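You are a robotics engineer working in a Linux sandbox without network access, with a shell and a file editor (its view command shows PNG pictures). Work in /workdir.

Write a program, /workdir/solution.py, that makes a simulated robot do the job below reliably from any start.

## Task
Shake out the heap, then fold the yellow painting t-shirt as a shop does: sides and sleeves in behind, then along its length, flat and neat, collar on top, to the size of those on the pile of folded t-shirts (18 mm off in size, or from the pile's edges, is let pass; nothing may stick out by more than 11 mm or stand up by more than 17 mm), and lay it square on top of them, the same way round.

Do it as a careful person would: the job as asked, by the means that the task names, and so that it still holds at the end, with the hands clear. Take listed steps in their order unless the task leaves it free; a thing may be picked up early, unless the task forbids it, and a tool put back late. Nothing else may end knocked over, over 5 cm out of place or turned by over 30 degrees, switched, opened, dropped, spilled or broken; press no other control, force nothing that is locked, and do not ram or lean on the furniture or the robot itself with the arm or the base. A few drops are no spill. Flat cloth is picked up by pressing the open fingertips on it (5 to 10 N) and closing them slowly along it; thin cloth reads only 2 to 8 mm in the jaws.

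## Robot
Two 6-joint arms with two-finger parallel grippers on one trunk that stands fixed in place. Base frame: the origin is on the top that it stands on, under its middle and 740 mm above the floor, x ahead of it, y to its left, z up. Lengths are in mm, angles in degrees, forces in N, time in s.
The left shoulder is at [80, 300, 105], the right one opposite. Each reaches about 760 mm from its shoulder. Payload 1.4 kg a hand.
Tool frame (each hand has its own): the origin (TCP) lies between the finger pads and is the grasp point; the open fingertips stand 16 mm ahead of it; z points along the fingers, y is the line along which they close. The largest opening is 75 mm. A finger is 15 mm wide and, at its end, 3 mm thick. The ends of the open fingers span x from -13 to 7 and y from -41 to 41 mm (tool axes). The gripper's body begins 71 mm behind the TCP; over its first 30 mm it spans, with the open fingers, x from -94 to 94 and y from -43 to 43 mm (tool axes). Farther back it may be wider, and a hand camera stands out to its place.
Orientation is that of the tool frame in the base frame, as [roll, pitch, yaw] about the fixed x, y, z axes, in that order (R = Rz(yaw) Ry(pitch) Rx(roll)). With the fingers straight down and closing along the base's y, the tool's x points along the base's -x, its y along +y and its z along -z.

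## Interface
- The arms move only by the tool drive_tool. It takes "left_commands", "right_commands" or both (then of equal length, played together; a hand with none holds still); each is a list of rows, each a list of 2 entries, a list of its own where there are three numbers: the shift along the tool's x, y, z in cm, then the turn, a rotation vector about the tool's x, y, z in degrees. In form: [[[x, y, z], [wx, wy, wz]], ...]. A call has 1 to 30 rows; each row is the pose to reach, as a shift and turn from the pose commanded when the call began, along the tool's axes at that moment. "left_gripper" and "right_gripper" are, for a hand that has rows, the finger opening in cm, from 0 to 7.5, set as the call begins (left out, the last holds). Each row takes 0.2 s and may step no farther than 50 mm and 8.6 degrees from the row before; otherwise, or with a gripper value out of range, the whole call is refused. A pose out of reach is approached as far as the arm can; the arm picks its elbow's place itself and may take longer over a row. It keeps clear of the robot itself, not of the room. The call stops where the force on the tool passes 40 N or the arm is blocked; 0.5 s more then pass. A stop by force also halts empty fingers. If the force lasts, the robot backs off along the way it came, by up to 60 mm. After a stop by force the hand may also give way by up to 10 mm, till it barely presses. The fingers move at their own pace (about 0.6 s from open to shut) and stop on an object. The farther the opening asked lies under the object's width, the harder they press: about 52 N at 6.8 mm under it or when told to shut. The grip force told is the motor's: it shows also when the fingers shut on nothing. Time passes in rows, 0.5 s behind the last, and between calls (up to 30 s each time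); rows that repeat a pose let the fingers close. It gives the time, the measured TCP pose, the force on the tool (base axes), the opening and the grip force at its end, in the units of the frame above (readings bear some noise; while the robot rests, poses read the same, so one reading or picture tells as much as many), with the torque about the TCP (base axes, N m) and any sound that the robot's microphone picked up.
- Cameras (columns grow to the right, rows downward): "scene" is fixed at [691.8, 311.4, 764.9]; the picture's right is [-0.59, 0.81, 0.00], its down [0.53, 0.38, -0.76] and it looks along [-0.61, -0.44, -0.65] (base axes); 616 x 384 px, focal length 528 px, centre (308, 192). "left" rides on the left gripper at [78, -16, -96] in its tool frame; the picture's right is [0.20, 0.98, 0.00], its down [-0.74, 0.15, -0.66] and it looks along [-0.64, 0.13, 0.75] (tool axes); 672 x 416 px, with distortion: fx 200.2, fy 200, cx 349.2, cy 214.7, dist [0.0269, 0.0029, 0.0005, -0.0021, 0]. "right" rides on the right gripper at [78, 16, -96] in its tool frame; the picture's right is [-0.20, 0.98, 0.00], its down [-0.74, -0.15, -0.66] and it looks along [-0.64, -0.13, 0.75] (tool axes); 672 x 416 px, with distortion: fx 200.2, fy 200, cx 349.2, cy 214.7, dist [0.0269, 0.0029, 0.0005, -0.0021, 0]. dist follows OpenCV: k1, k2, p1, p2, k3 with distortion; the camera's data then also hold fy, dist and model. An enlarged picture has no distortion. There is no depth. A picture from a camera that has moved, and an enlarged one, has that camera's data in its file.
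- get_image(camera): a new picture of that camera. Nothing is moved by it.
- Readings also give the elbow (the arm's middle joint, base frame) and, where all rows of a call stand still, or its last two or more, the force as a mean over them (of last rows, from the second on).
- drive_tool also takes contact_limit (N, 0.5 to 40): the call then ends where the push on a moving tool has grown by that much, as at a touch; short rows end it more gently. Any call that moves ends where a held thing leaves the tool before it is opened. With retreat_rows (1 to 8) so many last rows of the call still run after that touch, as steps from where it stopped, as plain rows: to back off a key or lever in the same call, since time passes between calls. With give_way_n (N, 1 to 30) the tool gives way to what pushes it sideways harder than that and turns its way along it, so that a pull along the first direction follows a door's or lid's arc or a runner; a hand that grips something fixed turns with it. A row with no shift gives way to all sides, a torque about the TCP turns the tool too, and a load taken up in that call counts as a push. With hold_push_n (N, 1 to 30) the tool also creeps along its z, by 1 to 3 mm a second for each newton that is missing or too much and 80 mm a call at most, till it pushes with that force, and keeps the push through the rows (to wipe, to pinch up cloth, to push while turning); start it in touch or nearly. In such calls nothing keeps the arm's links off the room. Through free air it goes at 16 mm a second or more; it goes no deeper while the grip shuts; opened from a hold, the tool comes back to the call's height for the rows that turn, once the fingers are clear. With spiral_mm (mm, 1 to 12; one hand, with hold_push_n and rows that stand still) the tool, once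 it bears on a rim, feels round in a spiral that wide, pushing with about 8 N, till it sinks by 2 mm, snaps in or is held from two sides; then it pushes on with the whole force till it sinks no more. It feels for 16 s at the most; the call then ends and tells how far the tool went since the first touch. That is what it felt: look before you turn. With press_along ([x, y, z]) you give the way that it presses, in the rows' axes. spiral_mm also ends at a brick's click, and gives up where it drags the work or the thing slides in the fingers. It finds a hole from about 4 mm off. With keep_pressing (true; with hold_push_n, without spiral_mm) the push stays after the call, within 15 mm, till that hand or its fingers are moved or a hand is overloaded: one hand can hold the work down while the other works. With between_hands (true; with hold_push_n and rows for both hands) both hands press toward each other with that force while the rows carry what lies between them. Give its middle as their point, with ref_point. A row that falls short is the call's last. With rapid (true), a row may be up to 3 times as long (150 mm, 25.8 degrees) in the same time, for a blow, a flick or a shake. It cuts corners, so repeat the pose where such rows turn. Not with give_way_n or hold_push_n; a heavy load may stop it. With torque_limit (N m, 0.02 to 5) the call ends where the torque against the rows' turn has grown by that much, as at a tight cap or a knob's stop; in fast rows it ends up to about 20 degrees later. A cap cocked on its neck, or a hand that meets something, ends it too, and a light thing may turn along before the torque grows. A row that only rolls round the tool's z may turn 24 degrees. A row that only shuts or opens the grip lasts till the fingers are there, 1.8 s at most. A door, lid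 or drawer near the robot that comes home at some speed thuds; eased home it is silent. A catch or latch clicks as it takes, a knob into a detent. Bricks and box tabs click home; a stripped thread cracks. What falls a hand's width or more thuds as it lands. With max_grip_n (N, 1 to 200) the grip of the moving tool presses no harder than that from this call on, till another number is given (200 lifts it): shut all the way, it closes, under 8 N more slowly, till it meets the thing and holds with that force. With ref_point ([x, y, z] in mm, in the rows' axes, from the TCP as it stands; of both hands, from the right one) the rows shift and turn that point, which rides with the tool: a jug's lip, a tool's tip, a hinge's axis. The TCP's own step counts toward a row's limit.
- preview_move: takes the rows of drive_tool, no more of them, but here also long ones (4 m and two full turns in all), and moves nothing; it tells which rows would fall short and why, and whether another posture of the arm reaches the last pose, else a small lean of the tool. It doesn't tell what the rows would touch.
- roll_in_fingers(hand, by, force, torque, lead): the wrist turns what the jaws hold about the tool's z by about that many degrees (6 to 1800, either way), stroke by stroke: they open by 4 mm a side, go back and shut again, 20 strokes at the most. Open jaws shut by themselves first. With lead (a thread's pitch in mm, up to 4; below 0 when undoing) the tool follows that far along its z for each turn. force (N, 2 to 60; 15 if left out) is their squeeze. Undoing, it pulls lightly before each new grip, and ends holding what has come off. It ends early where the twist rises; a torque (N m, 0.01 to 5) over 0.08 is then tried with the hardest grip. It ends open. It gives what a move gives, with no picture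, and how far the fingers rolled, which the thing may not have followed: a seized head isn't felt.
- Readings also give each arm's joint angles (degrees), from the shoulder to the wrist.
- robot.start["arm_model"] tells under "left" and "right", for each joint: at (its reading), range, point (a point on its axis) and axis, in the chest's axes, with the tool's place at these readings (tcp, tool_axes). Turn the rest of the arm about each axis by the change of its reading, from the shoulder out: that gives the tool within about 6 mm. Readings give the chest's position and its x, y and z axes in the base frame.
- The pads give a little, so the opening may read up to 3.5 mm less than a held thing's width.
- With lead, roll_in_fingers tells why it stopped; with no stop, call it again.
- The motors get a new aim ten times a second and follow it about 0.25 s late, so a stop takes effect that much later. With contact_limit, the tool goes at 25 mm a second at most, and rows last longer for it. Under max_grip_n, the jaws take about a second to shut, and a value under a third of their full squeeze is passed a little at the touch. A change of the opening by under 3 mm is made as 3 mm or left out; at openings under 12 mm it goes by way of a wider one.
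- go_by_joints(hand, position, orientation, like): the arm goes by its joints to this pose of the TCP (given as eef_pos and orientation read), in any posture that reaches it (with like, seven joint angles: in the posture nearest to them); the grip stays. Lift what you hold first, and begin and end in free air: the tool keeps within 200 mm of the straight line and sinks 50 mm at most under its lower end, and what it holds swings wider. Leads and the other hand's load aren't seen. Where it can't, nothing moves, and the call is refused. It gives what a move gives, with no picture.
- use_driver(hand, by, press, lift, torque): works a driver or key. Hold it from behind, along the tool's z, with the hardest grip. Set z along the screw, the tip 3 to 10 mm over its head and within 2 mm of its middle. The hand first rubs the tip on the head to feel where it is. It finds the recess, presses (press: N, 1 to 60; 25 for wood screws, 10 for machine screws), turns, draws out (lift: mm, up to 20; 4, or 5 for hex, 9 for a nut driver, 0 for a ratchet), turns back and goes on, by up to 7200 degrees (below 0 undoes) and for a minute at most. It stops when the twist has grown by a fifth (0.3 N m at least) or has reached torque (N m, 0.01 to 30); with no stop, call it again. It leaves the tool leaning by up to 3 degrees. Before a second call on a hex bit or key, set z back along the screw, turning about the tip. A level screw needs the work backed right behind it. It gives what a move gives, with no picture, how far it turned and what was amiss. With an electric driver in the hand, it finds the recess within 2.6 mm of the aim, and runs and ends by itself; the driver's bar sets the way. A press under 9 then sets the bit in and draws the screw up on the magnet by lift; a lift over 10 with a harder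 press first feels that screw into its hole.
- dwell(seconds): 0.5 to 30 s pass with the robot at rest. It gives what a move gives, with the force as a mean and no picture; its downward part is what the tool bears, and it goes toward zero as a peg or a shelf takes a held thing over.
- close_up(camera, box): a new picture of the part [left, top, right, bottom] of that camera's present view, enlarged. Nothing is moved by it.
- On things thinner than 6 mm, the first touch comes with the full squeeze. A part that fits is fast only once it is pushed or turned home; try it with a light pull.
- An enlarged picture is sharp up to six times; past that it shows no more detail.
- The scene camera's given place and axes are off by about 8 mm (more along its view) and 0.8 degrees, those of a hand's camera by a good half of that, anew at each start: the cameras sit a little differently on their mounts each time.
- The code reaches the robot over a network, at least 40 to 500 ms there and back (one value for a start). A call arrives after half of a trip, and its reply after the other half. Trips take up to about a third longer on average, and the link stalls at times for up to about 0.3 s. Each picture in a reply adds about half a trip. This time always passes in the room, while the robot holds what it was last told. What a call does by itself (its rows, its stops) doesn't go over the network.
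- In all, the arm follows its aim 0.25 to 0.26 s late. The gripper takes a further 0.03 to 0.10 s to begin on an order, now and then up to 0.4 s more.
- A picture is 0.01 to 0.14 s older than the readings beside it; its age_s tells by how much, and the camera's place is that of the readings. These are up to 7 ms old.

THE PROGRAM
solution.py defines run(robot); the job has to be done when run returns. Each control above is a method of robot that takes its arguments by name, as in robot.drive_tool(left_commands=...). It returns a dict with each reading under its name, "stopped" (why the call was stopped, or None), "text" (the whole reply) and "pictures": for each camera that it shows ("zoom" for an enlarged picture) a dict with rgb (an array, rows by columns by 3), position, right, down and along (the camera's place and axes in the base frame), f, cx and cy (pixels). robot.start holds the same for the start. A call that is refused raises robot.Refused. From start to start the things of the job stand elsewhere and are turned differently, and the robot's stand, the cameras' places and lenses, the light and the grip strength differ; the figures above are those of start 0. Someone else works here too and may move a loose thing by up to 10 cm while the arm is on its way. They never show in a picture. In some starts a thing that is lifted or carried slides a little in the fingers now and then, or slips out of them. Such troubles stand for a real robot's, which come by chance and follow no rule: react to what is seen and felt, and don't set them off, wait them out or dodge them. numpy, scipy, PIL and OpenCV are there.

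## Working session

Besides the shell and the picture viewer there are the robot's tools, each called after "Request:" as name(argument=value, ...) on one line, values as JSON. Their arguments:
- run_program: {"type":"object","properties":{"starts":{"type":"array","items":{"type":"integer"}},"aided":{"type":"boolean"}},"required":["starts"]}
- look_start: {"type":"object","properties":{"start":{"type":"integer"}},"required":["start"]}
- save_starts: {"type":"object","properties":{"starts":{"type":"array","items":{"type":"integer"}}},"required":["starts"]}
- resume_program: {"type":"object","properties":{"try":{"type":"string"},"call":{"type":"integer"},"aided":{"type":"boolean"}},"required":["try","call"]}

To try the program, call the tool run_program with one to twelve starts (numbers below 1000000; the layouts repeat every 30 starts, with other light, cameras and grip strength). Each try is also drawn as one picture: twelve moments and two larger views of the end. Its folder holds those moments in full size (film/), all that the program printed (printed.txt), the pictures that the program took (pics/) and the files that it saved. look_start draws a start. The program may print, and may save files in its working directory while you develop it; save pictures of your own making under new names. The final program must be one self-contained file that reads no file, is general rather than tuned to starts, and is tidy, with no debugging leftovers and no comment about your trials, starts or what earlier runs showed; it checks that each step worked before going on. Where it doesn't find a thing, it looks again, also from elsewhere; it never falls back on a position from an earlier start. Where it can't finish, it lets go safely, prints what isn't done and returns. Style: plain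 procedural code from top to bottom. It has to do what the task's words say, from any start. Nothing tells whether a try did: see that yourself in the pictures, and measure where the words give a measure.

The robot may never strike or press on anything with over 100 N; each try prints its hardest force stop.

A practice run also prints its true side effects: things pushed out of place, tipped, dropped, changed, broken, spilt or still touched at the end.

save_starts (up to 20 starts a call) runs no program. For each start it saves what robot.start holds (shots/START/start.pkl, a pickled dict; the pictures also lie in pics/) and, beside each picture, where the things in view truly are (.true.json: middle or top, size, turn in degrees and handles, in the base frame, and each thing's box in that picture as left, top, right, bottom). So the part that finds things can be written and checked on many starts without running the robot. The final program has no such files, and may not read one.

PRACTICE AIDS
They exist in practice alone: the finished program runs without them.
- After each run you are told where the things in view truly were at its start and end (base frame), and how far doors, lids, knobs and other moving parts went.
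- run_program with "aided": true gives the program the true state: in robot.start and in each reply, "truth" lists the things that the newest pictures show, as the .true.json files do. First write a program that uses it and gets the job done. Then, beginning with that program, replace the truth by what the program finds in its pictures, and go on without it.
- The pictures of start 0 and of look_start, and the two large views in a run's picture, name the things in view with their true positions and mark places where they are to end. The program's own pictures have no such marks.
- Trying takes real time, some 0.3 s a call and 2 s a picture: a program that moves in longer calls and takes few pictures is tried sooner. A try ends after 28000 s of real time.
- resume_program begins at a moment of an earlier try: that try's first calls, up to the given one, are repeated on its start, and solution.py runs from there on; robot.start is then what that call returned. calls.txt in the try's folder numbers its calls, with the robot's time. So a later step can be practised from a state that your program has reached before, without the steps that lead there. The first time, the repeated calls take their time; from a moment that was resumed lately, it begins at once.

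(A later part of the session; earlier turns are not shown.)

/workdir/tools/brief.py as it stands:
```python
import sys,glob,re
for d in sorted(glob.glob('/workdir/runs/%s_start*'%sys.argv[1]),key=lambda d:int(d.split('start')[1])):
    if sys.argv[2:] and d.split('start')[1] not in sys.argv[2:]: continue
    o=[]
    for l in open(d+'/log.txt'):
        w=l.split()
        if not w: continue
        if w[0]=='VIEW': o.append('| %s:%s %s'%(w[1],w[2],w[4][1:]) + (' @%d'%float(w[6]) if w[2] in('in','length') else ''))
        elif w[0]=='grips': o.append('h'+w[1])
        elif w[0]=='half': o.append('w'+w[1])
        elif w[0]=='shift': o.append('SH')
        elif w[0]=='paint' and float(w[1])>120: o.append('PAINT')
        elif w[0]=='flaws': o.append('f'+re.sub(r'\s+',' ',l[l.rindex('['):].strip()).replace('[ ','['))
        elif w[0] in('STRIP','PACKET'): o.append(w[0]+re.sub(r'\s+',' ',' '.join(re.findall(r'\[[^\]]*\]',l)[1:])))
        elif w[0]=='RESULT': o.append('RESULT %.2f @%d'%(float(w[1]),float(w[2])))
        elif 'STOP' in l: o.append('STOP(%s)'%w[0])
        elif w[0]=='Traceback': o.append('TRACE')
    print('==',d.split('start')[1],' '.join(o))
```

```bash
cd /workdir && python3 tools/brief.py 032; cat /tmp/ft2.py; python3 /tmp/ft2.py | head -80
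```

```text
== 60 | 2:heap .14 | 3:one .26 h0.03 w172 | 4:corners .38 h0.66 w161 | 5:in .39 @113 h0.1 w174 | 6:corners .57 h0.64 w194 | 7:in .86 @192 h0.6 w148 | 8:in .70 @231 PAINT h0 w185 | 9:side .68 h1 w135 | 10:in .80 @303 f[1.7 -1.3 0. 3.1 3.5 1.5] h0 w259 | 11:top .69 h0.6 STOP(press) | 12:top .69 h0.6 STOP(over) | 13:top .69 h0.6 | 14:dropped .69 h0.12 w150 | 15:corners .59 h0.73 w201 | 16:corners .58 h0.65 | 17:corners .58 h0.44 w150 | 18:in .77 @496 f[1.7 -1.8 1.1 1.4 3.7 0.4] h0 w174 | 19:top .68 h0.6 STOP(over) | 20:top .68 h0.6 w166
== 61 | 3:heap .14 | 4:one .26 h0.08 w260 | 5:corners .65 h0.98 w169 | 6:in .83 @108 PAINT h0 w171 | 7:side .67 h1 w129 | 8:in .68 @168 f[2.8 -2.9 0. 3.9 6.1 0.5] h0 w227 | 9:top .69 h0.6 w167 | 10:in .86 @225 f[1.1 -1.2 0. -0.8 0.2 0.2] | 11:body .59 w224 | 12:top .72 h0.6 w169 | 13:in .87 @317 f[0.5 -0.6 0. -0.5 0.1 0.1] | 14:body .63 | 15:sleeve .55 | 16:sides .45 STRIP[182 245] [ 6. 201.] | 18:length .25 @416 PACKET[190 237] [8. 4.] RESULT 1.90 @512
== 62 | 2:heap .15 | 3:one .23 h0.01 w199 | 4:corners .71 h0.98 w163 | 5:in .85 @87 PAINT h0 w197 | 6:side .73 h1 w149 | 7:in .76 @142 f[1.7 -2. 0. 2.5 3.2 0. ] h0 w218 | 8:top .72 h0.6 w166 | 9:in .88 @192 f[0.6 -0.2 0. -0.3 0. 0. ] | 10:body .58 | 11:sleeve .52 | 12:sides .46 STRIP[189 238] [ 17. 210.] | 14:length .26 @283 PACKET[207 234] [32. 6.] | 15:heap .28 h0.01 w159 | 16:corners .40 h0.13 w207 | 17:corners .69 SH | 18:corners .71 SH | 19:corners .71 h0.0 w206 | 20:corners .53 h0.65 w162 | 21:in .85 @421 f[0.9 -1.1 0. 1.2 0.2 0.1] h0 w244 | 22:top .71 h0.6 w169 | 23:in .86 @471 f[0.6 -0.6 0. -0.1 0. 0.4] | 24:body .58 | 25:sleeve .52 | 26:sides .45 STRIP[181 246] [ 10. 226.] | 28:length .25 @563 PACKET[185 243] [9. 5.]
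== 63 | 2:heap .14 | 3:one .24 h0.04 w211 | 4:corners .64 h0.64 w171 | 5:in .82 @100 PAINT h0 w166 | 6:side .71 h1 w151 | 7:in .76 @160 f[1.4 -1.5 0. 3.1 3.8 0.6] h0 w246 | 8:top .71 h0.6 w175 | 9:in .86 @215 f[0.5 -0.3 0. 0.2 0.3 0.3] | 10:body .66 | 11:sleeve .59 | 12:sides .51 STRIP[197 258] [ 2. 203.] | 14:length .26 @318 PACKET[200 241] [9. 6.] STOP(feel) RESULT inf @352 | 17:one .29 h0.0 w243 | 18:corners .54 h0.74 w171 | 19:in .82 @440 PAINT h0 w182 | 20:side .75 h1 w152 | 21:in .76 @504 f[2.1 -1.7 1.1 2.4 3.5 0.9] h0 w211 | 22:top .71 h0.6 w164 | 23:in .87 @559 f[0.2 0. 0. 1.2 0. 0.6] h0 w236
== 64 | 3:heap .13 | 4:one .21 h0.02 w155 | 5:corners .38 h0.07 w200 | 6:corners .63 SH | 7:corners .60 SH | 8:corners .61 h0.72 w175 | 9:in .66 @169 f[2.6 -1.9 1.1 -0.6 0.7 0.6] h0 w174 | 10:top .57 h0.6 w173 | 11:in .77 @224 f[0.7 -0.5 1.1 -1.7 1.3 0.1] h0 | 12:one .34 h0.0 w260 | 13:corners .40 h0.6 w161 | 14:in .83 @309 f[1. -0.8 0. -1. 0.2 0.5] | 15:body .60 | 16:sleeve .51 | 17:sides .43 STRIP[184 237] [ 8. 210.] | 19:length .24 @419 PACKET[186 238] [3. 6.] | 20:heap .26 h0.12 w127 | 21:corners .48 h0.68 w129 | 22:in .45 @487 h0.2 w142 | 23:corners .64 h0.7 | 24:corners .64 SH | 25:corners .65 h0.52 w136
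== 66 | 2:heap .16 | 3:one .25 h0.04 w215 | 4:corners .65 h0.98 w182 | 5:in .84 @103 PAINT h0 w135 | 6:side .74 h1 w164 | 7:in .81 @166 f[0.9 1.8 0. 4.1 2.8 1. ] h0 w255 | 8:top .71 h0.6 | 9:top .74 h0.6 w178 | 10:in .94 @235 f[0.1 0.4 0. 0.1 0. 0.2] STOP(arc) | 11:body .71 | 12:sleeve .60 | 13:sides .50 STRIP[198 243] [ 13. 210.] | 15:length .30 @340 PACKET[227 249] [18. 8.] | 16:length .30 @355 PACKET[227 250] [18. 9.] | 17:length .30 @371 PACKET[228 250] [17. 9.] | 18:heap .33 h0.08 w113 | 19:corners .48 h0.41 w127 | 20:corners .43 h0.23 w129 | 21:corners .44 h0.12 w127 | 22:corners .32 h0.03 w180 | 23:corners .70 SH | 24:corners .72 SH | 25:corners .71 h0.8 w171
== 67 | 3:heap .15 | 4:one .27 h0.0 | 5:dropped .26 h0.03 | 6:one .26 h0.0 | 7:dropped .26 h0.0 | 8:one .23 h0.0 w242 | 9:corners .59 h0.84 STOP(back) | 10:corners .62 h0.7 STOP(back) | 11:corners .64 h0.42 | 12:one .39 | 13:one .35 h0.0 | 14:one .36 h0.0 w260 | 15:corners .74 h0.0 w265 | 16:corners .67 h0.96 | 17:corners .65 h0.68 w182 | 18:in .90 @413 PAINT h0 w141 | 19:side .74 h1 w169 | 20:in .91 @486 f[-0. 0.1 0. -0. 1.2 0.3] h0 w239 | 21:top .75 h0.6 w184 | 22:in .94 @549 f[-0.4 0.5 0. -1.2 0.3 0.3] | 23:body .72 | 24:sleeve .62 | 25:sides .52 STRIP[206 244] [ 28. 202.] | 27:length .31 @670 PACKET[253 228] [11. 10.]
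== 98 | 3:heap .14 | 4:one .24 h0.02 w163 | 5:corners .54 h0.6 w117 STOP(lay) | 6:in .62 @118 h0.67 w125 | 7:in .55 @150 h0.87 w153 | 8:in .65 @182 SH | 9:in .66 @199 h0.73 w131 STOP(down) | 10:in .67 @230 f[3. -2. 1.1 4.8 2.6 0.8] h0 w157 | 11:top .67 h0.6 w242 | 12:corners .62 h0.99 w163 | 13:in .84 @325 PAINT h0 w209 | 14:side .75 h1 w136 | 15:in .68 @393 f[2.9 -2.5 0. 4.4 4.8 0.2] h0 w203 | 16:top .63 h0.6 w162 | 17:in .83 @454 f[0.7 -0.8 0. 0.6 1.1 0. ] | 18:body .57 | 19:sleeve .48 | 20:sides .41 STRIP[178 233] [ 16. 213.] | 22:length .27 @562 PACKET[213 243] [23. 9.]
== 106 | 3:heap .14 | 4:one .28 h0.47 w236 | 5:corners .43 h0.07 w197 | 6:corners .73 SH | 7:corners .74 h0.85 w163 | 8:in .61 @145 PAINT h0 w179 | 9:side .57 h1 w154 | 10:in .70 @204 f[2. -1.1 1.1 2.4 5.8 0.3] h0 w220 | 11:top .58 h0.6 w157 | 12:in .75 @258 f[2.2 -2.5 0. 1.3 3.6 0.5] h0 w259 | 13:top .62 h0.6 w171 | 14:in .86 @313 f[0.5 -0.6 0. -0.7 0.1 0.3] | 15:body .60 | 16:sleeve .51 | 17:sides .44 STRIP[190 242] [ 23. 207.] | 19:length .25 @410 PACKET[197 229] [ 2. 10.] RESULT 1.39 @505
== 112 | 3:heap .15 | 4:one .22 h0.02 w199 | 5:corners .33 h0.0 w244 | 6:corners .57 h0.98 w170 | 7:in .86 @131 PAINT h0 w174 | 8:side .71 h1 w147 | 9:in .70 @190 f[2.2 -2.2 0. 4.7 1.8 0.3] h0 w230 | 10:top .70 h0.6 w180 | 11:in .79 @245 f[0.7 -0.7 0. 0.4 0.2 0.1] | 12:body .59 | 13:sleeve .52 | 14:sides .43 STRIP[181 242] [ 10. 209.] | 16:length .23 @349 PACKET[197 216] [11. 4.] | 17:length .23 @363 PACKET[192 216] [13. 3.] STOP(feel) RESULT 1.58 @462 | 22:one .37 h0.0 w251 | 23:corners .54 h0.7 w146 | 24:in .76 @547 PAINT h0 w166
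== 116 | 3:heap .15 | 4:one .24 h0.05 w164 | 5:corners .45 h0.27 w164 | 6:in .71 @106 PAINT h0 w154 | 7:side .62 h1 w150 | 8:in .58 @166 f[2.6 -2.5 1.1 5.1 5.8 0.4] h0 w154 | 9:top .50 h0.6 w160 | 10:in .71 @221 f[1.2 -1.3 1.1 2.1 4.7 0.1] h0 w180 | 11:top .43 h0.6 w183 | 12:in .72 @278 f[1. -0.5 1.1 1. 4.3 0.2] h0 w173 | 13:top .40 h0.6 w180 | 14:in .64 @337 f[2.7 -0.3 1.1 1.5 8. 0.2] h0 w164 | 15:top .53 h0.6 w129 | 16:in .62 @392 h0.34 w147 | 17:in .62 @423 f[2.6 -1.8 1.1 4. 5.8 0.2] h0 w145 | 18:top .49 h0.6 w129 | 19:in .64 @477 h0.83 w135 | 20:in .63 @508 f[2.6 -2.6 1.1 1.8 6.9 0.2] h0 w144 | 21:top .51 h0.6 w134
== 117 | 3:heap .16 | 4:one .24 h0.04 w227 | 5:corners .66 h0.74 w170 | 6:in .84 @107 PAINT h0 w155 | 7:side .72 h1 w130 | 8:in .65 @165 h0.59 w124 | 9:in .61 @194 h0.98 w178 | 10:in .84 @224 f[1. -1. 1.1 -0.1 1.2 0. ] h0 w246 | 11:top .70 h0.6 w170 | 12:in .86 @278 f[0.6 -0.4 0. -0.2 0. 0.1] | 13:body .64 | 14:sleeve .56 | 15:sides .49 STRIP[199 252] [ 3. 221.] | 17:length .27 @384 PACKET[202 235] [9. 6.] RESULT 0.80 @479
import sys,pickle,numpy as np
sys.path.insert(0,'/workdir/tools');import fake
M=fake.load()
for c in pickle.load(open('/tmp/folds.pkl','rb')):
    V=c['views'];T=np.array(V['in']['T']['own_corners'])[:,:2]
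    f0=M.shirt_frame(V['in']['mask'],V['in']['held']['left'],V['in']['held']['right'])
    fr=M.centre_line(V['body']['mask'],f0)
    def W(k,ats):
        u,v=M.in_frame(M.even(M.outline(V[k]['mask']),2),fr)
        return [round(M.side_at(u,v,1,a)+M.side_at(u,v,-1,a)) for a in ats]
    s=c['run'][1:].replace('_start','/')+' hem %d out %d'%(np.linalg.norm(T[0]-T[1]),sum(f[1] for f in c['flips'][:2]))+' at %d fold %d'%c['flips'][0][2:4]+' body %s'%W('body',(20,55,130))
    if 'sides' in V:
        s+=' sl %s'%[f[1:4] for f in c['flips'] if f[2]>200]+' strip %s'%W('sides',(20,70,140,210,280,350,400))
        C=np.array(V['sides']['T']['corners'])[:,:2];C=C[np.argsort(C[:,0])];s+=' true %d %d'%(np.linalg.norm(C[0]-C[1]),np.linalg.norm(C[2]-C[3]))
    print(s)
25/48 hem 337 out 352 at 62 fold 96 body [175, 194, 180]
25/49 hem 323 out 334 at 62 fold 95 body [162, 163, 170]
25/50 hem 341 out 344 at 62 fold 97 body [160, 161, 164] sl [(200, 344, 105), (182, 334, 112)] strip [159, 165, 169, 172, 183, 193, 192] true 166 205
25/51 hem 298 out 340 at 62 fold 98 body [206, 211, 226] sl [(222, 351, 106), (203, 383, 100)] strip [202, 208, 211, 215, 215, 211, 208] true 202 211
25/53 hem 326 out 350 at 62 fold 99 body [188, 190, 180]
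25/54 hem 331 out 342 at 62 fold 100 body [176, 185, 196]
25/57 hem 330 out 340 at 62 fold 99 body [186, 190, 183] sl [(197, 348, 107), (214, 325, 109)] strip [185, 190, 183, 197, 203, 193, 186] true 185 188
25/58 hem 332 out 326 at 62 fold 96 body [165, 168, 181] sl [(191, 353, 104), (187, 358, 105)] strip [170, 176, 190, 199, 199, 198, 183] true 164 191
25/59 hem 329 out 343 at 62 fold 95 body [171, 177, 188] sl [(187, 351, 103), (180, 351, 100)] strip [172, 183, 187, 191, 194, 188, 182] true 171 191
31/69 hem 300 out 342 at 36 fold 96 body [184, 185, 198] sl [(222, 304, 102), (195, 348, 105)] strip [185, 184, 200, 206, 203, 203, 204] true 176 191
31/70 hem 313 out 325 at 36 fold 99 body [181, 199, 228] sl [(228, 376, 105), (238, 329, 108)] strip [177, 202, 214, 203, 201, 201, 201] true 173 193
31/82 hem 323 out 349 at 36 fold 100 body [205, 210, 222] sl [(204, 368, 106), (191, 370, 101)] strip [202, 210, 220, 224, 226, 221, 220] true 202 206
31/83 hem 342 out 347 at 36 fold 100 body [185, 189, 199] sl [(217, 334, 106), (198, 348, 105)] strip [184, 185, 188, 196, 200, 197, 196] true 180 204
31/87 hem 343 out 342 at 36 fold 101 body [176, 182, 190] sl [(201, 345, 107), (232, 321, 108)] strip [176, 185, 196, 206, 206, 194, 190] true 173 193
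32/106 hem 344 out 338 at 55 fold 94 body [169, 169, 164] sl [(206, 351, 101), (200, 283, 101)] strip [162, 166, 163, 168, 187, 197, 192] true 169 204
32/112 hem 304 out 331 at 55 fold 94 body [167, 168, 182] sl [(199, 332, 101), (185, 347, 102)] strip [151, 158, 162, 168, 176, 183, 188] true 153 207
32/117 hem 343 out 334 at 55 fold 96 body [176, 179, 184] sl [(207, 337, 103), (196, 350, 109)] strip [176, 180, 187, 192, 195, 199, 202] true 166 211
32/61 hem 322 out 329 at 55 fold 95 body [168, 165, 165]
32/61 hem 325 out 339 at 55 fold 95 body [182, 178, 182] sl [(192, 346, 102), (217, 322, 109)] strip [177, 173, 176, 173, 177, 183, 189] true 183 187
32/62 hem 331 out 334 at 55 fold 96 body [176, 171, 169] sl [(179, 320, 103), (187, 346, 110)] strip [174, 171, 177, 181, 178, 195, 204] true 164 198
32/62 hem 339 out 334 at 55 fold 96 body [166, 166, 166] sl [(179, 338, 103), (196, 341, 110)] strip [164, 166, 168, 178, 179, 178, 184] true 160 191
32/63 hem 337 out 338 at 55 fold 96 body [188, 193, 197] sl [(208, 349, 103), (192, 359, 96)] strip [185, 188, 196, 195, 199, 196, 196] true 188 204
32/64 hem 304 out 321 at 55 fold 95 body [169, 165, 162] sl [(210, 329, 102), (194, 335, 109)] strip [160, 162, 164, 170, 175, 190, 196] true 176 206
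32/66 hem 336 out 347 at 55 fold 96 body [203, 194, 192] sl [(224, 297, 103), (237, 306, 110)] strip [202, 192, 192, 193, 184, 204, 216] true 185 222
32/67 hem 338 out 356 at 55 fold 96 body [221, 231, 199] sl [(240, 300, 103), (228, 273, 96)] strip [223, 230, 202, 206, 204, 198, 212] true 215 200
32/98 hem 308 out 331 at 55 fold 95 body [145, 156, 163] sl [(199, 314, 102), (184, 341, 109)] strip [143, 148, 162, 145, 165, 190, 206] true 152 219
```

```bash
cd /workdir && cat tools/foldv.py tools/endv.py tools/seq.py; ls runs | tail -30
```

```text
import sys,glob,cv2,numpy as np,os
rows=[]
for a in sys.argv[2:]:
    s,_,k=a.partition(':');k=int(k or 0)
    d=glob.glob('/workdir/runs/%s_start%s'%(sys.argv[1],s))[0]
    fs=sorted(glob.glob(d+'/[0-9][0-9]_*.png'));names=[os.path.basename(f)[3:-4] for f in fs]
    i=[j for j,n in enumerate(names) if n=='sides'][k]
    j=max(j for j in range(i) if names[j]=='in')
    r=[]
    for f in [fs[j],fs[j+1],fs[i-1],fs[i],fs[min(i+1,len(fs)-1)]]:
        im=cv2.imread(f)[25:315,40:350] if len(r)<3 else cv2.imread(f)[25:315,90:300]
        im=cv2.resize(im,None,fx=1.25,fy=1.25,interpolation=cv2.INTER_CUBIC)
        cv2.putText(im,s+' '+os.path.basename(f),(2,14),0,.5,(0,0,255),1);r.append(im)
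    rows.append(np.hstack(r))
cv2.imwrite('/workdir/view/a.png',np.vstack(rows))
import sys,glob,cv2,numpy as np
rows=[]
for s in sys.argv[2:]:
    d=glob.glob('/workdir/runs/%s_start%s'%(sys.argv[1],s))[0]
    r=[]
    for n,crop in (('sides',(40,320,80,320)),('length',(50,260,110,320)),('laid',None),('patted',None)):
        fs=sorted(glob.glob(d+'/[0-9][0-9]_%s.png'%n))
        if not fs: r.append(np.zeros((400,440,3),np.uint8));continue
        im=cv2.imread(fs[0])
        if crop: im=im[crop[0]:crop[1],crop[2]:crop[3]]
        k=400/im.shape[0];im=cv2.resize(im,None,fx=k,fy=k,interpolation=cv2.INTER_CUBIC)
        c=np.zeros((400,440,3),np.uint8);w=min(440,im.shape[1]);o=(im.shape[1]-w)//2;c[:,:w]=im[:400,o:o+w]
        cv2.putText(c,s+' '+n,(2,14),0,.5,(0,0,255),1);r.append(c)
    rows.append(np.hstack(r))
cv2.imwrite('/workdir/view/a.png',np.vstack(rows))
"""seq.py run starts : plan views with chosen grips (L red, R blue), true hem corners (green), cuffs (magenta)"""
import sys,glob,cv2,numpy as np,os,re
run=sys.argv[1];W=int(os.environ.get('W',270));C=int(os.environ.get('C',7));F=int(os.environ.get('F',0));L=int(os.environ.get('L',99))
def px(p): return (int((660-p[1])/2-150),int((680-p[0])/2-20))
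rows=[]
for s in sys.argv[2:]:
    d=glob.glob(f'/workdir/runs/{run}_start{s}')[0];ims=[]
    for part in re.split(r'^VIEW ',open(d+'/log.txt').read(),flags=re.M)[1:]:
        n,name=part.split()[:2]
        if not F<=int(n)<=L: continue
        im=cv2.imread('%s/%02d_%s.png'%(d,int(n),name))
        t=re.search(r'^   T (\[\[.*?\]\])',part,re.M)
        if t:
            for k,c in enumerate(eval(t.group(1))): cv2.circle(im,px(c),5,(0,160,0) if k<2 else (255,0,255),2)
        g=re.search(r'^grips (\S+) (\{.*\})',part,re.M);txt=''
        if g:
            for h,(p,j) in eval(g.group(2)).items():
                w=np.array([np.cos(np.radians(j)),np.sin(np.radians(j))])*18
                cv2.line(im,px(p-w),px(p+w),(0,0,255) if h=='left' else (255,0,0),3)
            txt='hem'+g.group(1)
        h=re.search(r'^half (.*)',part,re.M)
        if h: txt+=' '+h.group(1)
        if re.search(r'^shift',part,re.M): txt+=' shift'
        im=cv2.resize(im[10:310,20:380],(W,int(W*300/360)),interpolation=cv2.INTER_AREA)
        for y,t in ((11,f'{s} {n} {name}'),(im.shape[0]-4,txt)):
            cv2.putText(im,t,(2,y),0,.42,(0,0,0),3);cv2.putText(im,t,(2,y),0,.42,(255,255,255),1)
        ims.append(im)
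    while len(ims)%C: ims.append(ims[0]*0)
    rows+=[np.hstack(ims[i:i+C]) for i in range(0,len(ims),C)]
cv2.imwrite('/workdir/view/a.png',np.vstack(rows))
028_start59
029_start59
030_start16
030_start22
030_start26
030_start8
031_start65
031_start68
031_start69
031_start70
031_start73
031_start75
031_start76
031_start82
031_start83
031_start85
031_start86
031_start87
032_start106
032_start112
032_start116
032_start117
032_start60
032_start61
032_start62
032_start63
032_start64
032_start66
032_start67
032_start98
```

```bash
cd /workdir && for r in 025 031 032; do for d in runs/${r}_start*; do grep -H -E "^(flip|body|sleeve|STRIP|PACKET|length )" $d/log.txt | sed -e 's#runs/##; s#/log.txt##; s#_start#/#' | cut -c1-170; done; done | grep -E "031|025" | grep -v "sleeve" | head -120
```

```text
025/48:flip left out 176 at 62 fold 96 bite 6
025/48:flip right out 176 at 62 fold 96 bite 6
025/48:flip right out 176 at 62 fold 96 bite 13
025/48:body [ 60 -50] 2 len 451 [[98, 97, 97, 96, 93, 94, 157], [67, 92, 80, 84, 86, 102, 149]] []
025/49:flip left out 169 at 62 fold 95 bite 6
025/49:flip right out 165 at 62 fold 95 bite 6
025/49:body [ 60 -25] 5 len 449 [[77, 83, 86, 86, 88, 90, 164], [81, 81, 80, 83, 86, 99, 141]] []
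025/50:flip left out 173 at 62 fold 97 bite 6
025/50:flip right out 171 at 62 fold 97 bite 6
025/50:body [ 71 -76] 6 len 463 [[80, 79, 82, 82, 83, 86, 101], [80, 82, 83, 81, 80, 94, 125]] []
025/50:flip left out 200 at 344 fold 105 bite 6
025/50:flip right out 182 at 334 fold 112 bite 6
025/50:STRIP [398 -52] 1 [188 253] [  7. 213.]
025/50:length 455 held 433 skew 7 end 262
025/50:PACKET [356 -61] -3 [224 241] [9. 7.] 444.0
025/51:flip left out 171 at 62 fold 98 bite 6
025/51:flip right out 169 at 62 fold 98 bite 6
025/51:flip right out 169 at 62 fold 98 bite 13
025/51:body [73 24] -7 len 475 [[108, 107, 110, 110, 110, 118, 130], [94, 102, 111, 116, 122, 135, 145]] []
025/51:flip left out 222 at 351 fold 106 bite 6
025/51:flip right out 203 at 383 fold 100 bite 6
025/51:STRIP [408 -16] -10 [212 268] [  8. 205.]
025/51:length 465 held 440 skew -4 end 266
025/51:PACKET [347 -14] -14 [219 233] [6. 7.] 572.0
025/53:flip left out 172 at 62 fold 99 bite 6
025/53:flip right out 178 at 62 fold 99 bite 6
025/53:body [ 70 -28] 2 len 445 [[82, 99, 92, 94, 99, 101, 139], [87, 92, 87, 86, 87, 92, 151]] []
025/54:flip left out 170 at 62 fold 100 bite 6
025/54:flip right out 172 at 62 fold 100 bite 6
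025/54:body [65 -6] 1 len 448 [[93, 95, 97, 100, 103, 107, 124], [80, 88, 92, 96, 104, 113, 152]] []
025/57:flip left out 170 at 62 fold 99 bite 6
025/57:flip right out 170 at 62 fold 99 bite 6
025/57:body [ 57 -14] 0 len 459 [[84, 98, 97, 98, 100, 103, 110], [91, 91, 86, 85, 89, 101, 123]] []
025/57:flip left out 197 at 348 fold 107 bite 6
025/57:flip right out 214 at 325 fold 109 bite 6
025/57:STRIP [384 -10] -2 [196 248] [ 12. 206.]
025/57:length 449 held 426 skew 4 end 268
025/57:PACKET [367  -8] -4 [206 223] [6. 5.] 576.0
025/58:flip left out 167 at 62 fold 96 bite 6
025/58:flip right out 159 at 62 fold 96 bite 6
025/58:body [ 62 -50] 5 len 456 [[98, 94, 97, 97, 96, 96, 97], [68, 73, 79, 85, 92, 131, 145]] []
025/58:flip left out 191 at 353 fold 104 bite 6
025/58:flip right out 187 at 358 fold 105 bite 6
025/58:STRIP [389 -23] 3 [195 249] [  4. 206.]
025/58:length 447 held 420 skew 9 end 265
025/58:PACKET [343 -27] 0 [183 233] [11.  8.] 276.0
025/59:flip left out 172 at 62 fold 95 bite 6
025/59:flip right out 171 at 62 fold 95 bite 6
025/59:body [ 64 -24] 3 len 468 [[80, 86, 90, 93, 95, 97, 100], [88, 91, 94, 95, 95, 93, 102]] []
025/59:flip left out 187 at 351 fold 103 bite 6
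025/59:flip right out 180 at 351 fold 100 bite 6
025/59:STRIP [396  -1] 1 [191 259] [ 14. 209.]
025/59:length 461 held 441 skew -5 end 262
025/59:PACKET [354  -9] -1 [200 230] [1. 6.] 520.0
031/69:flip left out 168 at 36 fold 96 bite 6
031/69:flip right out 174 at 36 fold 96 bite 6
031/69:body [62 -8] -2 len 451 [[95, 92, 94, 98, 100, 106, 176], [88, 92, 98, 100, 102, 115, 141]] []
031/69:flip left out 222 at 304 fold 102 bite 6
031/69:flip right out 195 at 348 fold 105 bite 6
031/69:STRIP [385 -28] -1 [203 239] [  9. 227.]
031/69:length 452 held 431 skew 2 end 244 lower -4 -3.6
031/69:PACKET [334 -22] -4 [210 243] [8. 6.] 744.0
031/70:flip left out 159 at 36 fold 99 bite 6
031/70:flip right out 166 at 36 fold 99 bite 6
031/70:body [ 65 -39] 6 len 467 [[99, 107, 111, 117, 120, 126, 145], [79, 90, 101, 111, 122, 137, 189]] []
031/70:flip left out 228 at 376 fold 105 bite 6
031/70:flip right out 238 at 329 fold 108 bite 6
031/70:STRIP [394  -8] 3 [202 255] [ 11. 202.]
031/70:length 455 held 434 skew 8 end 265 lower -3 -0.1
031/70:PACKET [359 -10] 9 [214 230] [8. 6.] 724.0
031/82:flip left out 175 at 36 fold 100 bite 6
031/82:flip right out 174 at 36 fold 100 bite 6
031/82:body [ 70 -22] -2 len 472 [[105, 108, 109, 112, 115, 116, 130], [98, 102, 105, 110, 116, 129, 140]] []
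031/82:flip left out 204 at 368 fold 106 bite 6
031/82:flip right out 191 at 370 fold 101 bite 6
031/82:STRIP [405 -32] -6 [222 268] [ 12. 209.]
031/82:length 464 held 433 skew 0 end 277 lower 8 5.1
031/82:PACKET [363 -34] -3 [234 231] [9. 6.] 932.0
031/83:flip left out 175 at 36 fold 100 bite 6
031/83:flip right out 172 at 36 fold 100 bite 6
031/83:body [ 72 -33] 0 len 456 [[87, 95, 99, 103, 106, 116, 161], [96, 94, 90, 97, 116, 134, 161]] []
031/83:flip left out 217 at 334 fold 106 bite 6
031/83:flip right out 198 at 348 fold 105 bite 6
031/83:STRIP [399 -24] 0 [199 246] [ 10. 217.]
031/83:length 450 held 423 skew -5 end 279 lower 7 3.3
031/83:PACKET [366 -25] -3 [202 225] [9. 4.] 732.0
031/87:flip left out 171 at 36 fold 101 bite 6
031/87:flip right out 171 at 36 fold 101 bite 6
031/87:body [ 55 -17] 0 len 459 [[86, 93, 96, 100, 104, 110, 128], [87, 89, 90, 90, 93, 106, 171]] []
031/87:flip left out 201 at 345 fold 107 bite 6
031/87:flip right out 232 at 321 fold 108 bite 6
031/87:STRIP [384 -15] -1 [200 247] [  5. 211.]
031/87:length 449 held 425 skew 1 end 269 lower 2 1.3
031/87:PACKET [374 -11] 1 [212 223] [8. 8.] 672.0
```

```bash
cd /workdir && python3 tools/foldv.py 032 62 66 98 117
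```

```text
(no output)
```

View /workdir/view/a.png

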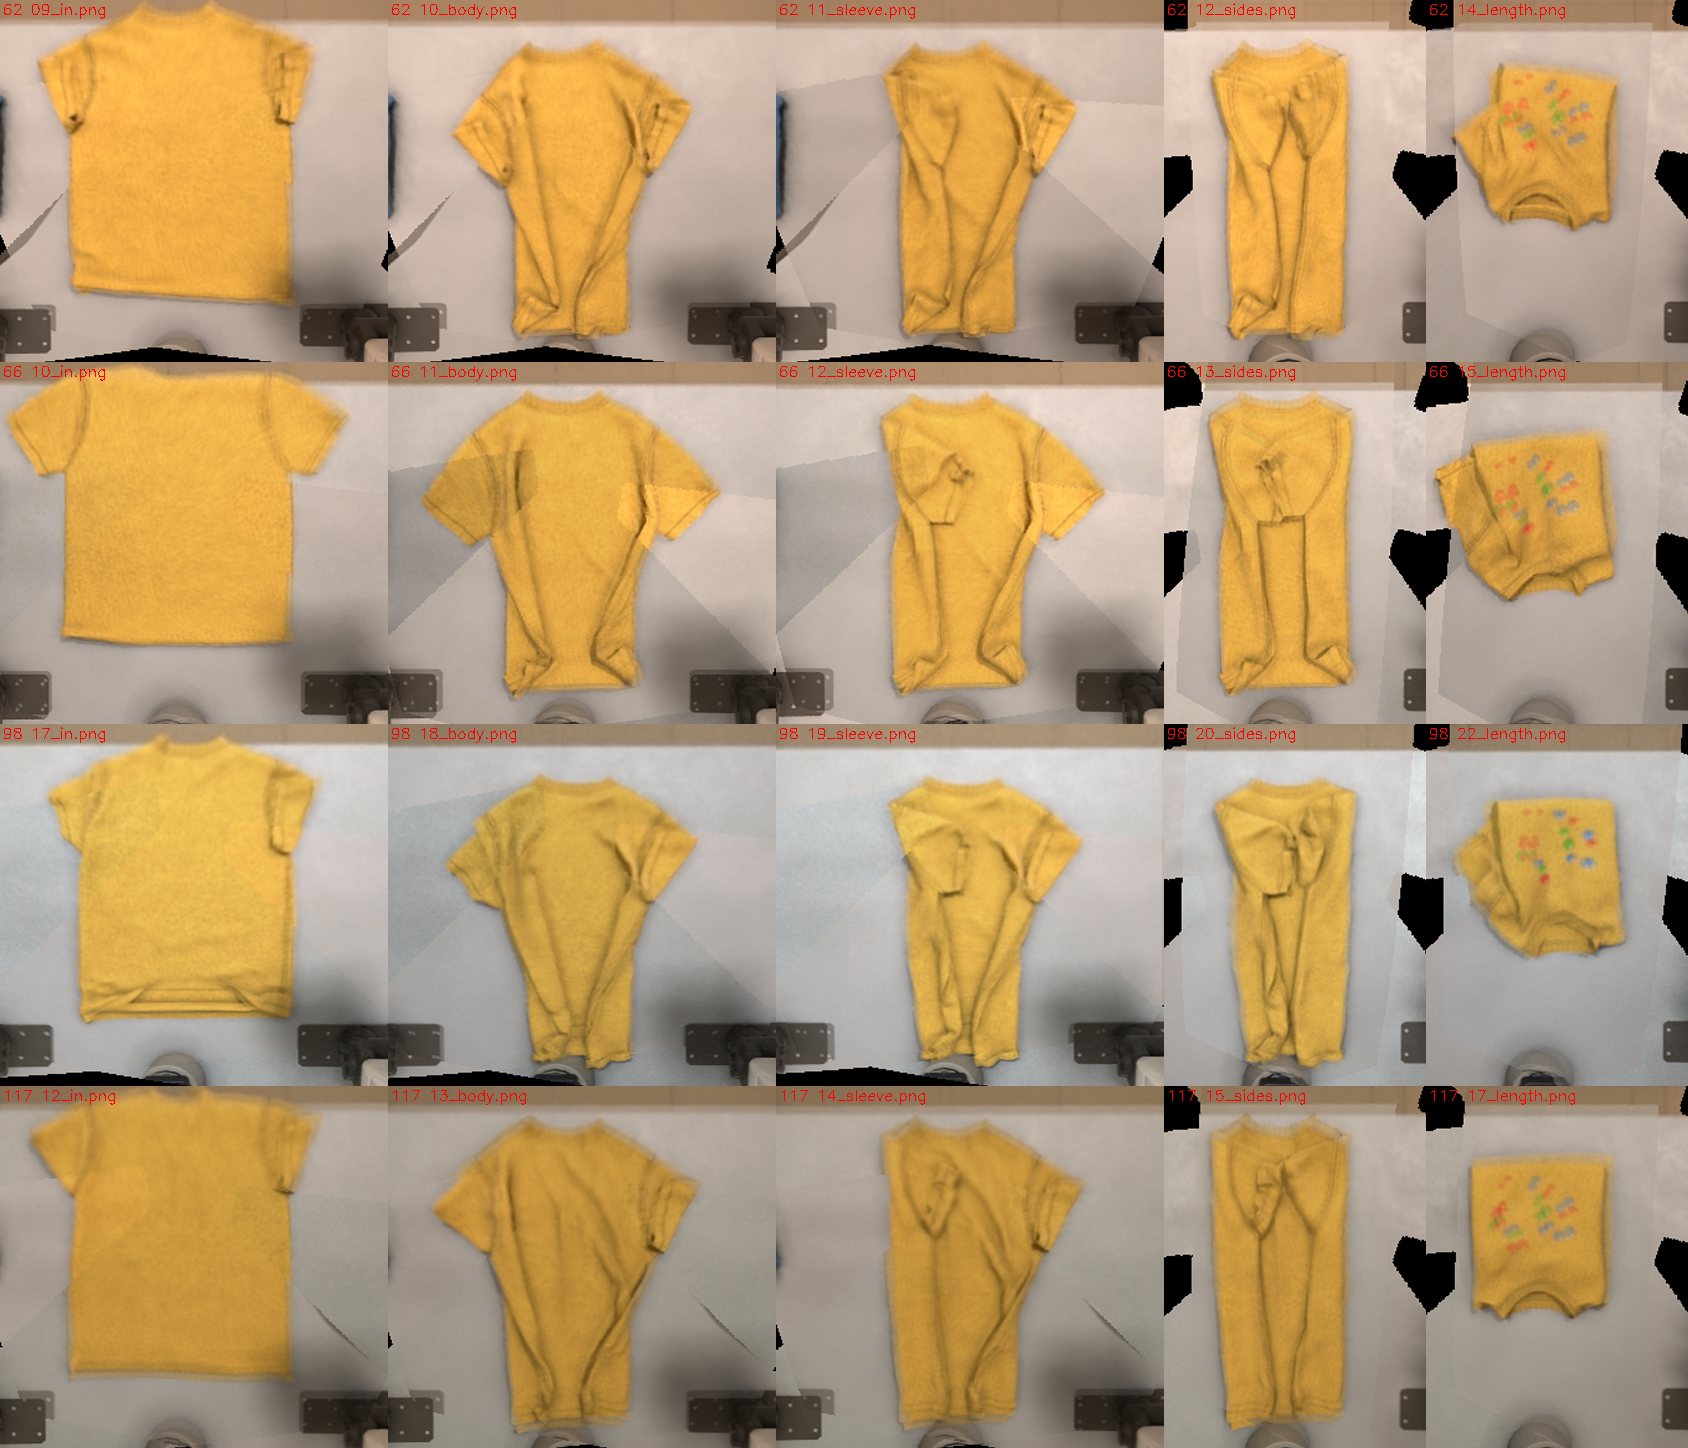

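```bash
cd /workdir && for s in 63 112 66 117 106 61; do echo "== $s"; grep -A16 "^PACKET" runs/032_start$s/log.txt | grep -E "^(over|feel|floor|scoop|shut|back|     NOTE)" | cut -c1-230 | head -14; done; cat /tmp/r2.py
```

```text
== 63
over t=321.8/1577 | l [308 111 100] e[-1 -1 -2]/0 tilt57 F[0 0 1] o42.8 g0 | r [ 302 -126   97] e[-1  1  1]/0 tilt54 F[1 0 1] o41.8 g0 c194 
feel t=323.9/1582 | l [308 109  44] e[ -2   1 -21]/1 tilt58 F[ 2  1 -1] o42.8 g0 | r [ 302 -126   40] e[ -1   0 -16]/0 tilt54 F[ 0  0 -2] o41.8 g0 c190 STOP stopped in row 4 (left hand): the force on the tool passed its limit at 4
     NOTE stopped in row 4 (left hand): the force on the tool passed its limit at 40 N (the readings are from after the stop); the commanded pose is now the measured one
floor {'left': np.float64(15.748726901952839), 'right': np.float64(11.404272352753228)}
scoop t=326.0/1596 | l [306  62  46] e[ 0 -1  1]/1 tilt58 F[-2  4  3] o42.8 g0 | r [302 -77  43] e[0 0 0]/0 tilt54 F[ 3  0 -1] o41.8 g0 c95 
shut t=328.6/1626 | l [303  66  38] e[-2  3 -6]/2 tilt60 F[0 0 4] o7.6 g44 | r [303 -85  30] e[ 0  0 -2]/0 tilt54 F[-1  0  0] o2.9 g55 c107 
== 112
over t=352.9/1941 | l [304  81  98] e[-1  1  0]/0 tilt56 F[ 2 -1  1] o42.7 g0 | r [ 320 -156   93] e[0 0 1]/0 tilt88 F[-2  0  0] o43.0 g0 c194 
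feel t=354.4/1944 | l [303  81  92] e[  0   1 -69]/0 tilt56 F[0 1 1] o42.7 g0 | r [ 320 -156   93] e[  1  13 -70]/49 tilt87 F[-2  0  0] o43.0 g0 c193 
     NOTE right hand out of reach, approached as far as the arm can: row 1 (row 1: joint 5 at its end (1 is at the shoulder); short by 6.0 mm and 8.0 degrees)
floor {'left': np.float64(63.67293919743984), 'right': np.float64(72.86854964939417)}
scoop t=356.2/1945 | l [305  57  93] e[  3 -24   1]/1 tilt56 F[-3  3  0] o42.7 g0 | r [ 317 -133  100] e[ 0 39  4]/47 tilt87 F[-1  1 -2] o43.0 g0 c147 
     NOTE right hand out of reach, approached as far as the arm can: row 5 (row 5: the arm can't take that pose from this posture; short by 3.0 mm and 6.0 degrees)
shut t=358.2/1948 | l [306  54  94] e[ -4 -13 -13]/0 tilt56 F[-1  0  3] o0.0 g32 | r [ 318 -132  101] e[  4  31 -11]/45 tilt86 F[-1  0  1] o0.0 g23 c141 
     NOTE right hand out of reach, approached as far as the arm can: row 1 (row 1: the arm can't take that pose from this posture; short by 5.0 mm and 6.0 degrees)
back t=361.7/1951 | l [303  82 161] e[0 0 1]/0 tilt56 F[ 0  0 -3] o41.8 g0 | r [ 319 -156  165] e[0 0 2]/1 tilt87 F[-2  0 -2] o41.5 g0 c195 
over t=367.0/1958 | l [303  81  99] e[ 1  0 -1]/0 tilt56 F[2 0 0] o41.3 g0 | r [ 322 -153   94] e[0 0 0]/0 tilt88 F[ 3 -1  0] o42.7 g0 c191 
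feel t=370.4/1968 | l [305  79  32] e[-2  2 -9]/2 tilt57 F[1 0 0] o41.3 g0 | r [ 323 -138   27] e[ 1  0 -4]/0 tilt56 F[ 2 -1  0] o42.7 g0 c174 STOP stopped in row 10 (left hand): the force on the tool passed its limit at 40 N (the
     NOTE stopped in row 10 (left hand): the force on the tool passed its limit at 40 N (the readings are from after the stop); the commanded pose is now the measured one
floor {'left': np.float64(4.2397006486246305), 'right': np.float64(-0.9281258511435517)}
scoop t=373.0/1992 | l [307  34  33] e[ 1 -1  3]/1 tilt55 F[-2  2  0] o41.3 g0 | r [318 -92  29] e[1 2 1]/0 tilt56 F[-1 -1  0] o41.8 g0 c82 
== 66
over t=344.2/1726 | l [261 118  98] e[2 1 0]/1 tilt54 F[2 0 2] o43.2 g0 | r [ 332 -134   94] e[0 2 0]/0 tilt87 F[ 0 -2  1] o41.7 g0 c217 
feel t=345.9/1731 | l [263 118  89] e[  5  -4 -67]/12 tilt53 F[-1  0  1] o43.2 g0 | r [ 331 -133   92] e[  3  16 -69]/46 tilt86 F[-1  0  0] o41.7 g0 c216 
     NOTE right hand out of reach, approached as far as the arm can: row 1 (row 1: the arm can't take that pose from this posture; short by 6.0 mm and 6.0 degrees)
floor {'left': np.float64(64.50073764790115), 'right': np.float64(71.61898628746869)}
scoop t=348.6/1733 | l [273  70  96] e[3 2 0]/0 tilt57 F[-1  2  0] o43.2 g0 | r [320 -69 104] e[ 0 -2 -2]/0 tilt59 F[ 1 -2 -2] o41.7 g0 c103 
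shut t=351.0/1738 | l [269  77  81] e[0 1 0]/0 tilt57 F[-1  0  1] o0.0 g28 | r [324 -76  91] e[ 0 -1 -3]/0 tilt57 F[-2  0  0] o0.6 g0 c119 
back t=353.6/1741 | l [265 118 164] e[-4  1 -1]/0 tilt57 F[ 1 -3 -3] o41.7 g0 | r [ 332 -132  167] e[ 0  0 -2]/0 tilt87 F[ 0  1 -2] o42.3 g0 c215 
over t=360.1/1751 | l [262 117 101] e[ 1  0 -3]/0 tilt55 F[0 0 1] o41.1 g0 | r [ 339 -133   92] e[-6  1  2]/0 tilt87 F[1 0 0] o43.2 g0 c217 
feel t=361.8/1755 | l [263 116  92] e[  6  -2 -70]/12 tilt53 F[-1  2 -2] o41.1 g0 | r [ 338 -133   90] e[ -3  15 -67]/46 tilt86 F[ 0  0 -1] o43.2 g0 c216 
     NOTE right hand out of reach, approached as far as the arm can: row 1 (row 1: the arm can't take that pose from this posture; short by 5.0 mm and 6.0 degrees)
floor {'left': np.float64(67.3612476878204), 'right': np.float64(69.9148772811536)}
scoop t=364.6/1758 | l [276  72  99] e[ 0 -1  0]/0 tilt57 F[-2  3 -1] o41.1 g0 | r [317 -69 104] e[ 3 -2 -3]/1 tilt57 F[-5  0  1] o43.2 g0 c103 
shut t=367.1/1763 | l [272  78  83] e[-1 -1  1]/0 tilt57 F[ 2 -2  0] o0.0 g42 | r [321 -77  90] e[ 3 -2 -3]/0 tilt57 F[0 0 0] o0.0 g20 c119 
back t=369.6/1765 | l [262 119 164] e[0 0 2]/0 tilt57 F[ 0 -1 -2] o42.0 g0 | r [ 329 -134  165] e[ 4  1 -1]/0 tilt87 F[-1  1 -2] o42.0 g0 c217 
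== 117
over t=387.2/2093 | l [299 114 100] e[ 0 -2 -1]/0 tilt56 F[-3 -1  0] o42.8 g0 | r [ 310 -112   97] e[ 0 -2  1]/0 tilt55 F[0 0 0] o43.2 g0 c182 
feel t=389.5/2098 | l [299 109  34] e[  0   3 -10]/3 tilt58 F[-1 12 14] o42.5 g0 | r [ 310 -114   28] e[ 0  0 -4]/1 tilt56 F[-1 -4  8] o42.8 g0 c179 
floor {'left': np.float64(6.05627818118046), 'right': np.float64(-0.26308715401411575)}
scoop t=391.6/2110 | l [299  62  38] e[ 2  0 -1]/0 tilt56 F[1 1 0] o42.8 g0 | r [307 -67  31] e[0 2 0]/0 tilt54 F[ 0 -2  1] o43.2 g0 c86 
shut t=394.0/2142 | l [298  68  28] e[ 1  3 -5]/1 tilt57 F[ 1 -1  3] o7.2 g46 | r [307 -72  20] e[-1 -2 -4]/1 tilt56 F[1 0 0] o5.0 g48 c97 
== 106
over t=413.2/2258 | l [298 104  97] e[-1  0  1]/1 tilt53 F[3 1 0] o41.7 g0 | r [ 319 -124   95] e[2 2 2]/1 tilt70 F[0 0 1] o42.9 g0 c185 
feel t=415.6/2270 | l [298 104  23] e[0 0 0]/1 tilt50 F[0 0 2] o41.7 g0 | r [ 315 -111   32] e[ 3 -4 -9]/4 tilt59 F[ 2 -1  5] o42.5 g0 c172 
floor {'left': np.float64(-6.091543674269985), 'right': np.float64(5.0638060201297925)}
scoop t=417.7/2289 | l [302  57  24] e[ 0 -1  1]/1 tilt53 F[-2  1  0] o41.7 g0 | r [312 -68  35] e[2 1 1]/2 tilt56 F[ 2 -2  0] o42.9 g0 c81 
shut t=420.1/2330 | l [300  59  17] e[-4  3 -7]/2 tilt55 F[-1  0  4] o8.6 g40 | r [316 -73  23] e[ 1 -2 -2]/2 tilt57 F[-1  1  3] o6.6 g45 c89 
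== 61
over t=419.7/2277 | l [297 101  98] e[0 0 0]/0 tilt55 F[3 0 1] o42.2 g0 | r [ 309 -124   96] e[-1  3  2]/0 tilt58 F[-4  1  0] o42.0 g0 c182 
feel t=422.2/2289 | l [298  98  29] e[-1  2 -6]/1 tilt56 F[-1  8  9] o42.0 g0 | r [ 310 -120   34] e[ -2  -2 -11]/3 tilt61 F[ -1 -10  13] o41.8 g0 c174 
floor {'left': np.float64(1.188735944573125), 'right': np.float64(6.460191549570077)}
scoop t=424.4/2309 | l [300  52  33] e[ 0  0 -1]/0 tilt55 F[0 1 2] o42.2 g0 | r [307 -72  38] e[-2 -1 -1]/0 tilt58 F[ 0 -1  0] o42.0 g0 c80 
shut t=427.3/2366 | l [298  56  24] e[-2  4 -6]/2 tilt57 F[ 4 -1  1] o10.9 g40 | r [308 -79  26] e[-2 -2 -3]/1 tilt58 F[0 1 0] o7.6 g43 c91 
import sys,glob,pickle,numpy as np,cv2,os
sys.path.insert(0,'/workdir/tools');import fake
os.makedirs('/tmp/f_start0',exist_ok=True);os.chdir('/tmp/f_start0')
piles=pickle.load(open('/tmp/piles.pkl','rb'))
pics=pickle.load(open(sorted(glob.glob('/workdir/runs/025_start59/*[0-9]_length.pkl'))[-1],'rb'))[0]
for n in range(30):
    M=fake.load();F=fake.Fake(M,0);M.begin(F);M.S["dry"]=1;M.swing_to(M.CLOSE)
    rng=np.random.default_rng(n)
    for h in M.HANDS: M.S['offsets'][h]=np.radians(rng.normal(0,1,6)*[1,3,3,3,.4,.4])
    c,ang=piles[n];M.S['pile']=(np.array(c)+[3,8],M.axes_along(ang),np.array([100,116.]))
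    mask=M.merge(pics,15)[1];box=M.fit_box(mask)
    rec=[];d0=M.drive
    def drive(paths,**k):
        for i in range(len(next(iter(paths.values())))):
            qm={h:M.ik(h,*paths[h][min(i,len(paths[h])-1)]) if h in paths else (M.joints(h),99) for h in M.HANDS}
            rec.append((qm['left'][1],qm['right'][1],M.clearance({h:qm[h][0] for h in M.HANDS})))
        return d0(paths,**k)
    M.drive=drive
    t=F.r['clock'];M.scoop(mask,box);M.carry(box);t1=F.r['clock'];M.pat(M.S['pile'])
    print(n,np.int32(c),ang,np.min(rec,0).round(1),round(t1-t,1),round(F.r['clock']-t1,1))
```

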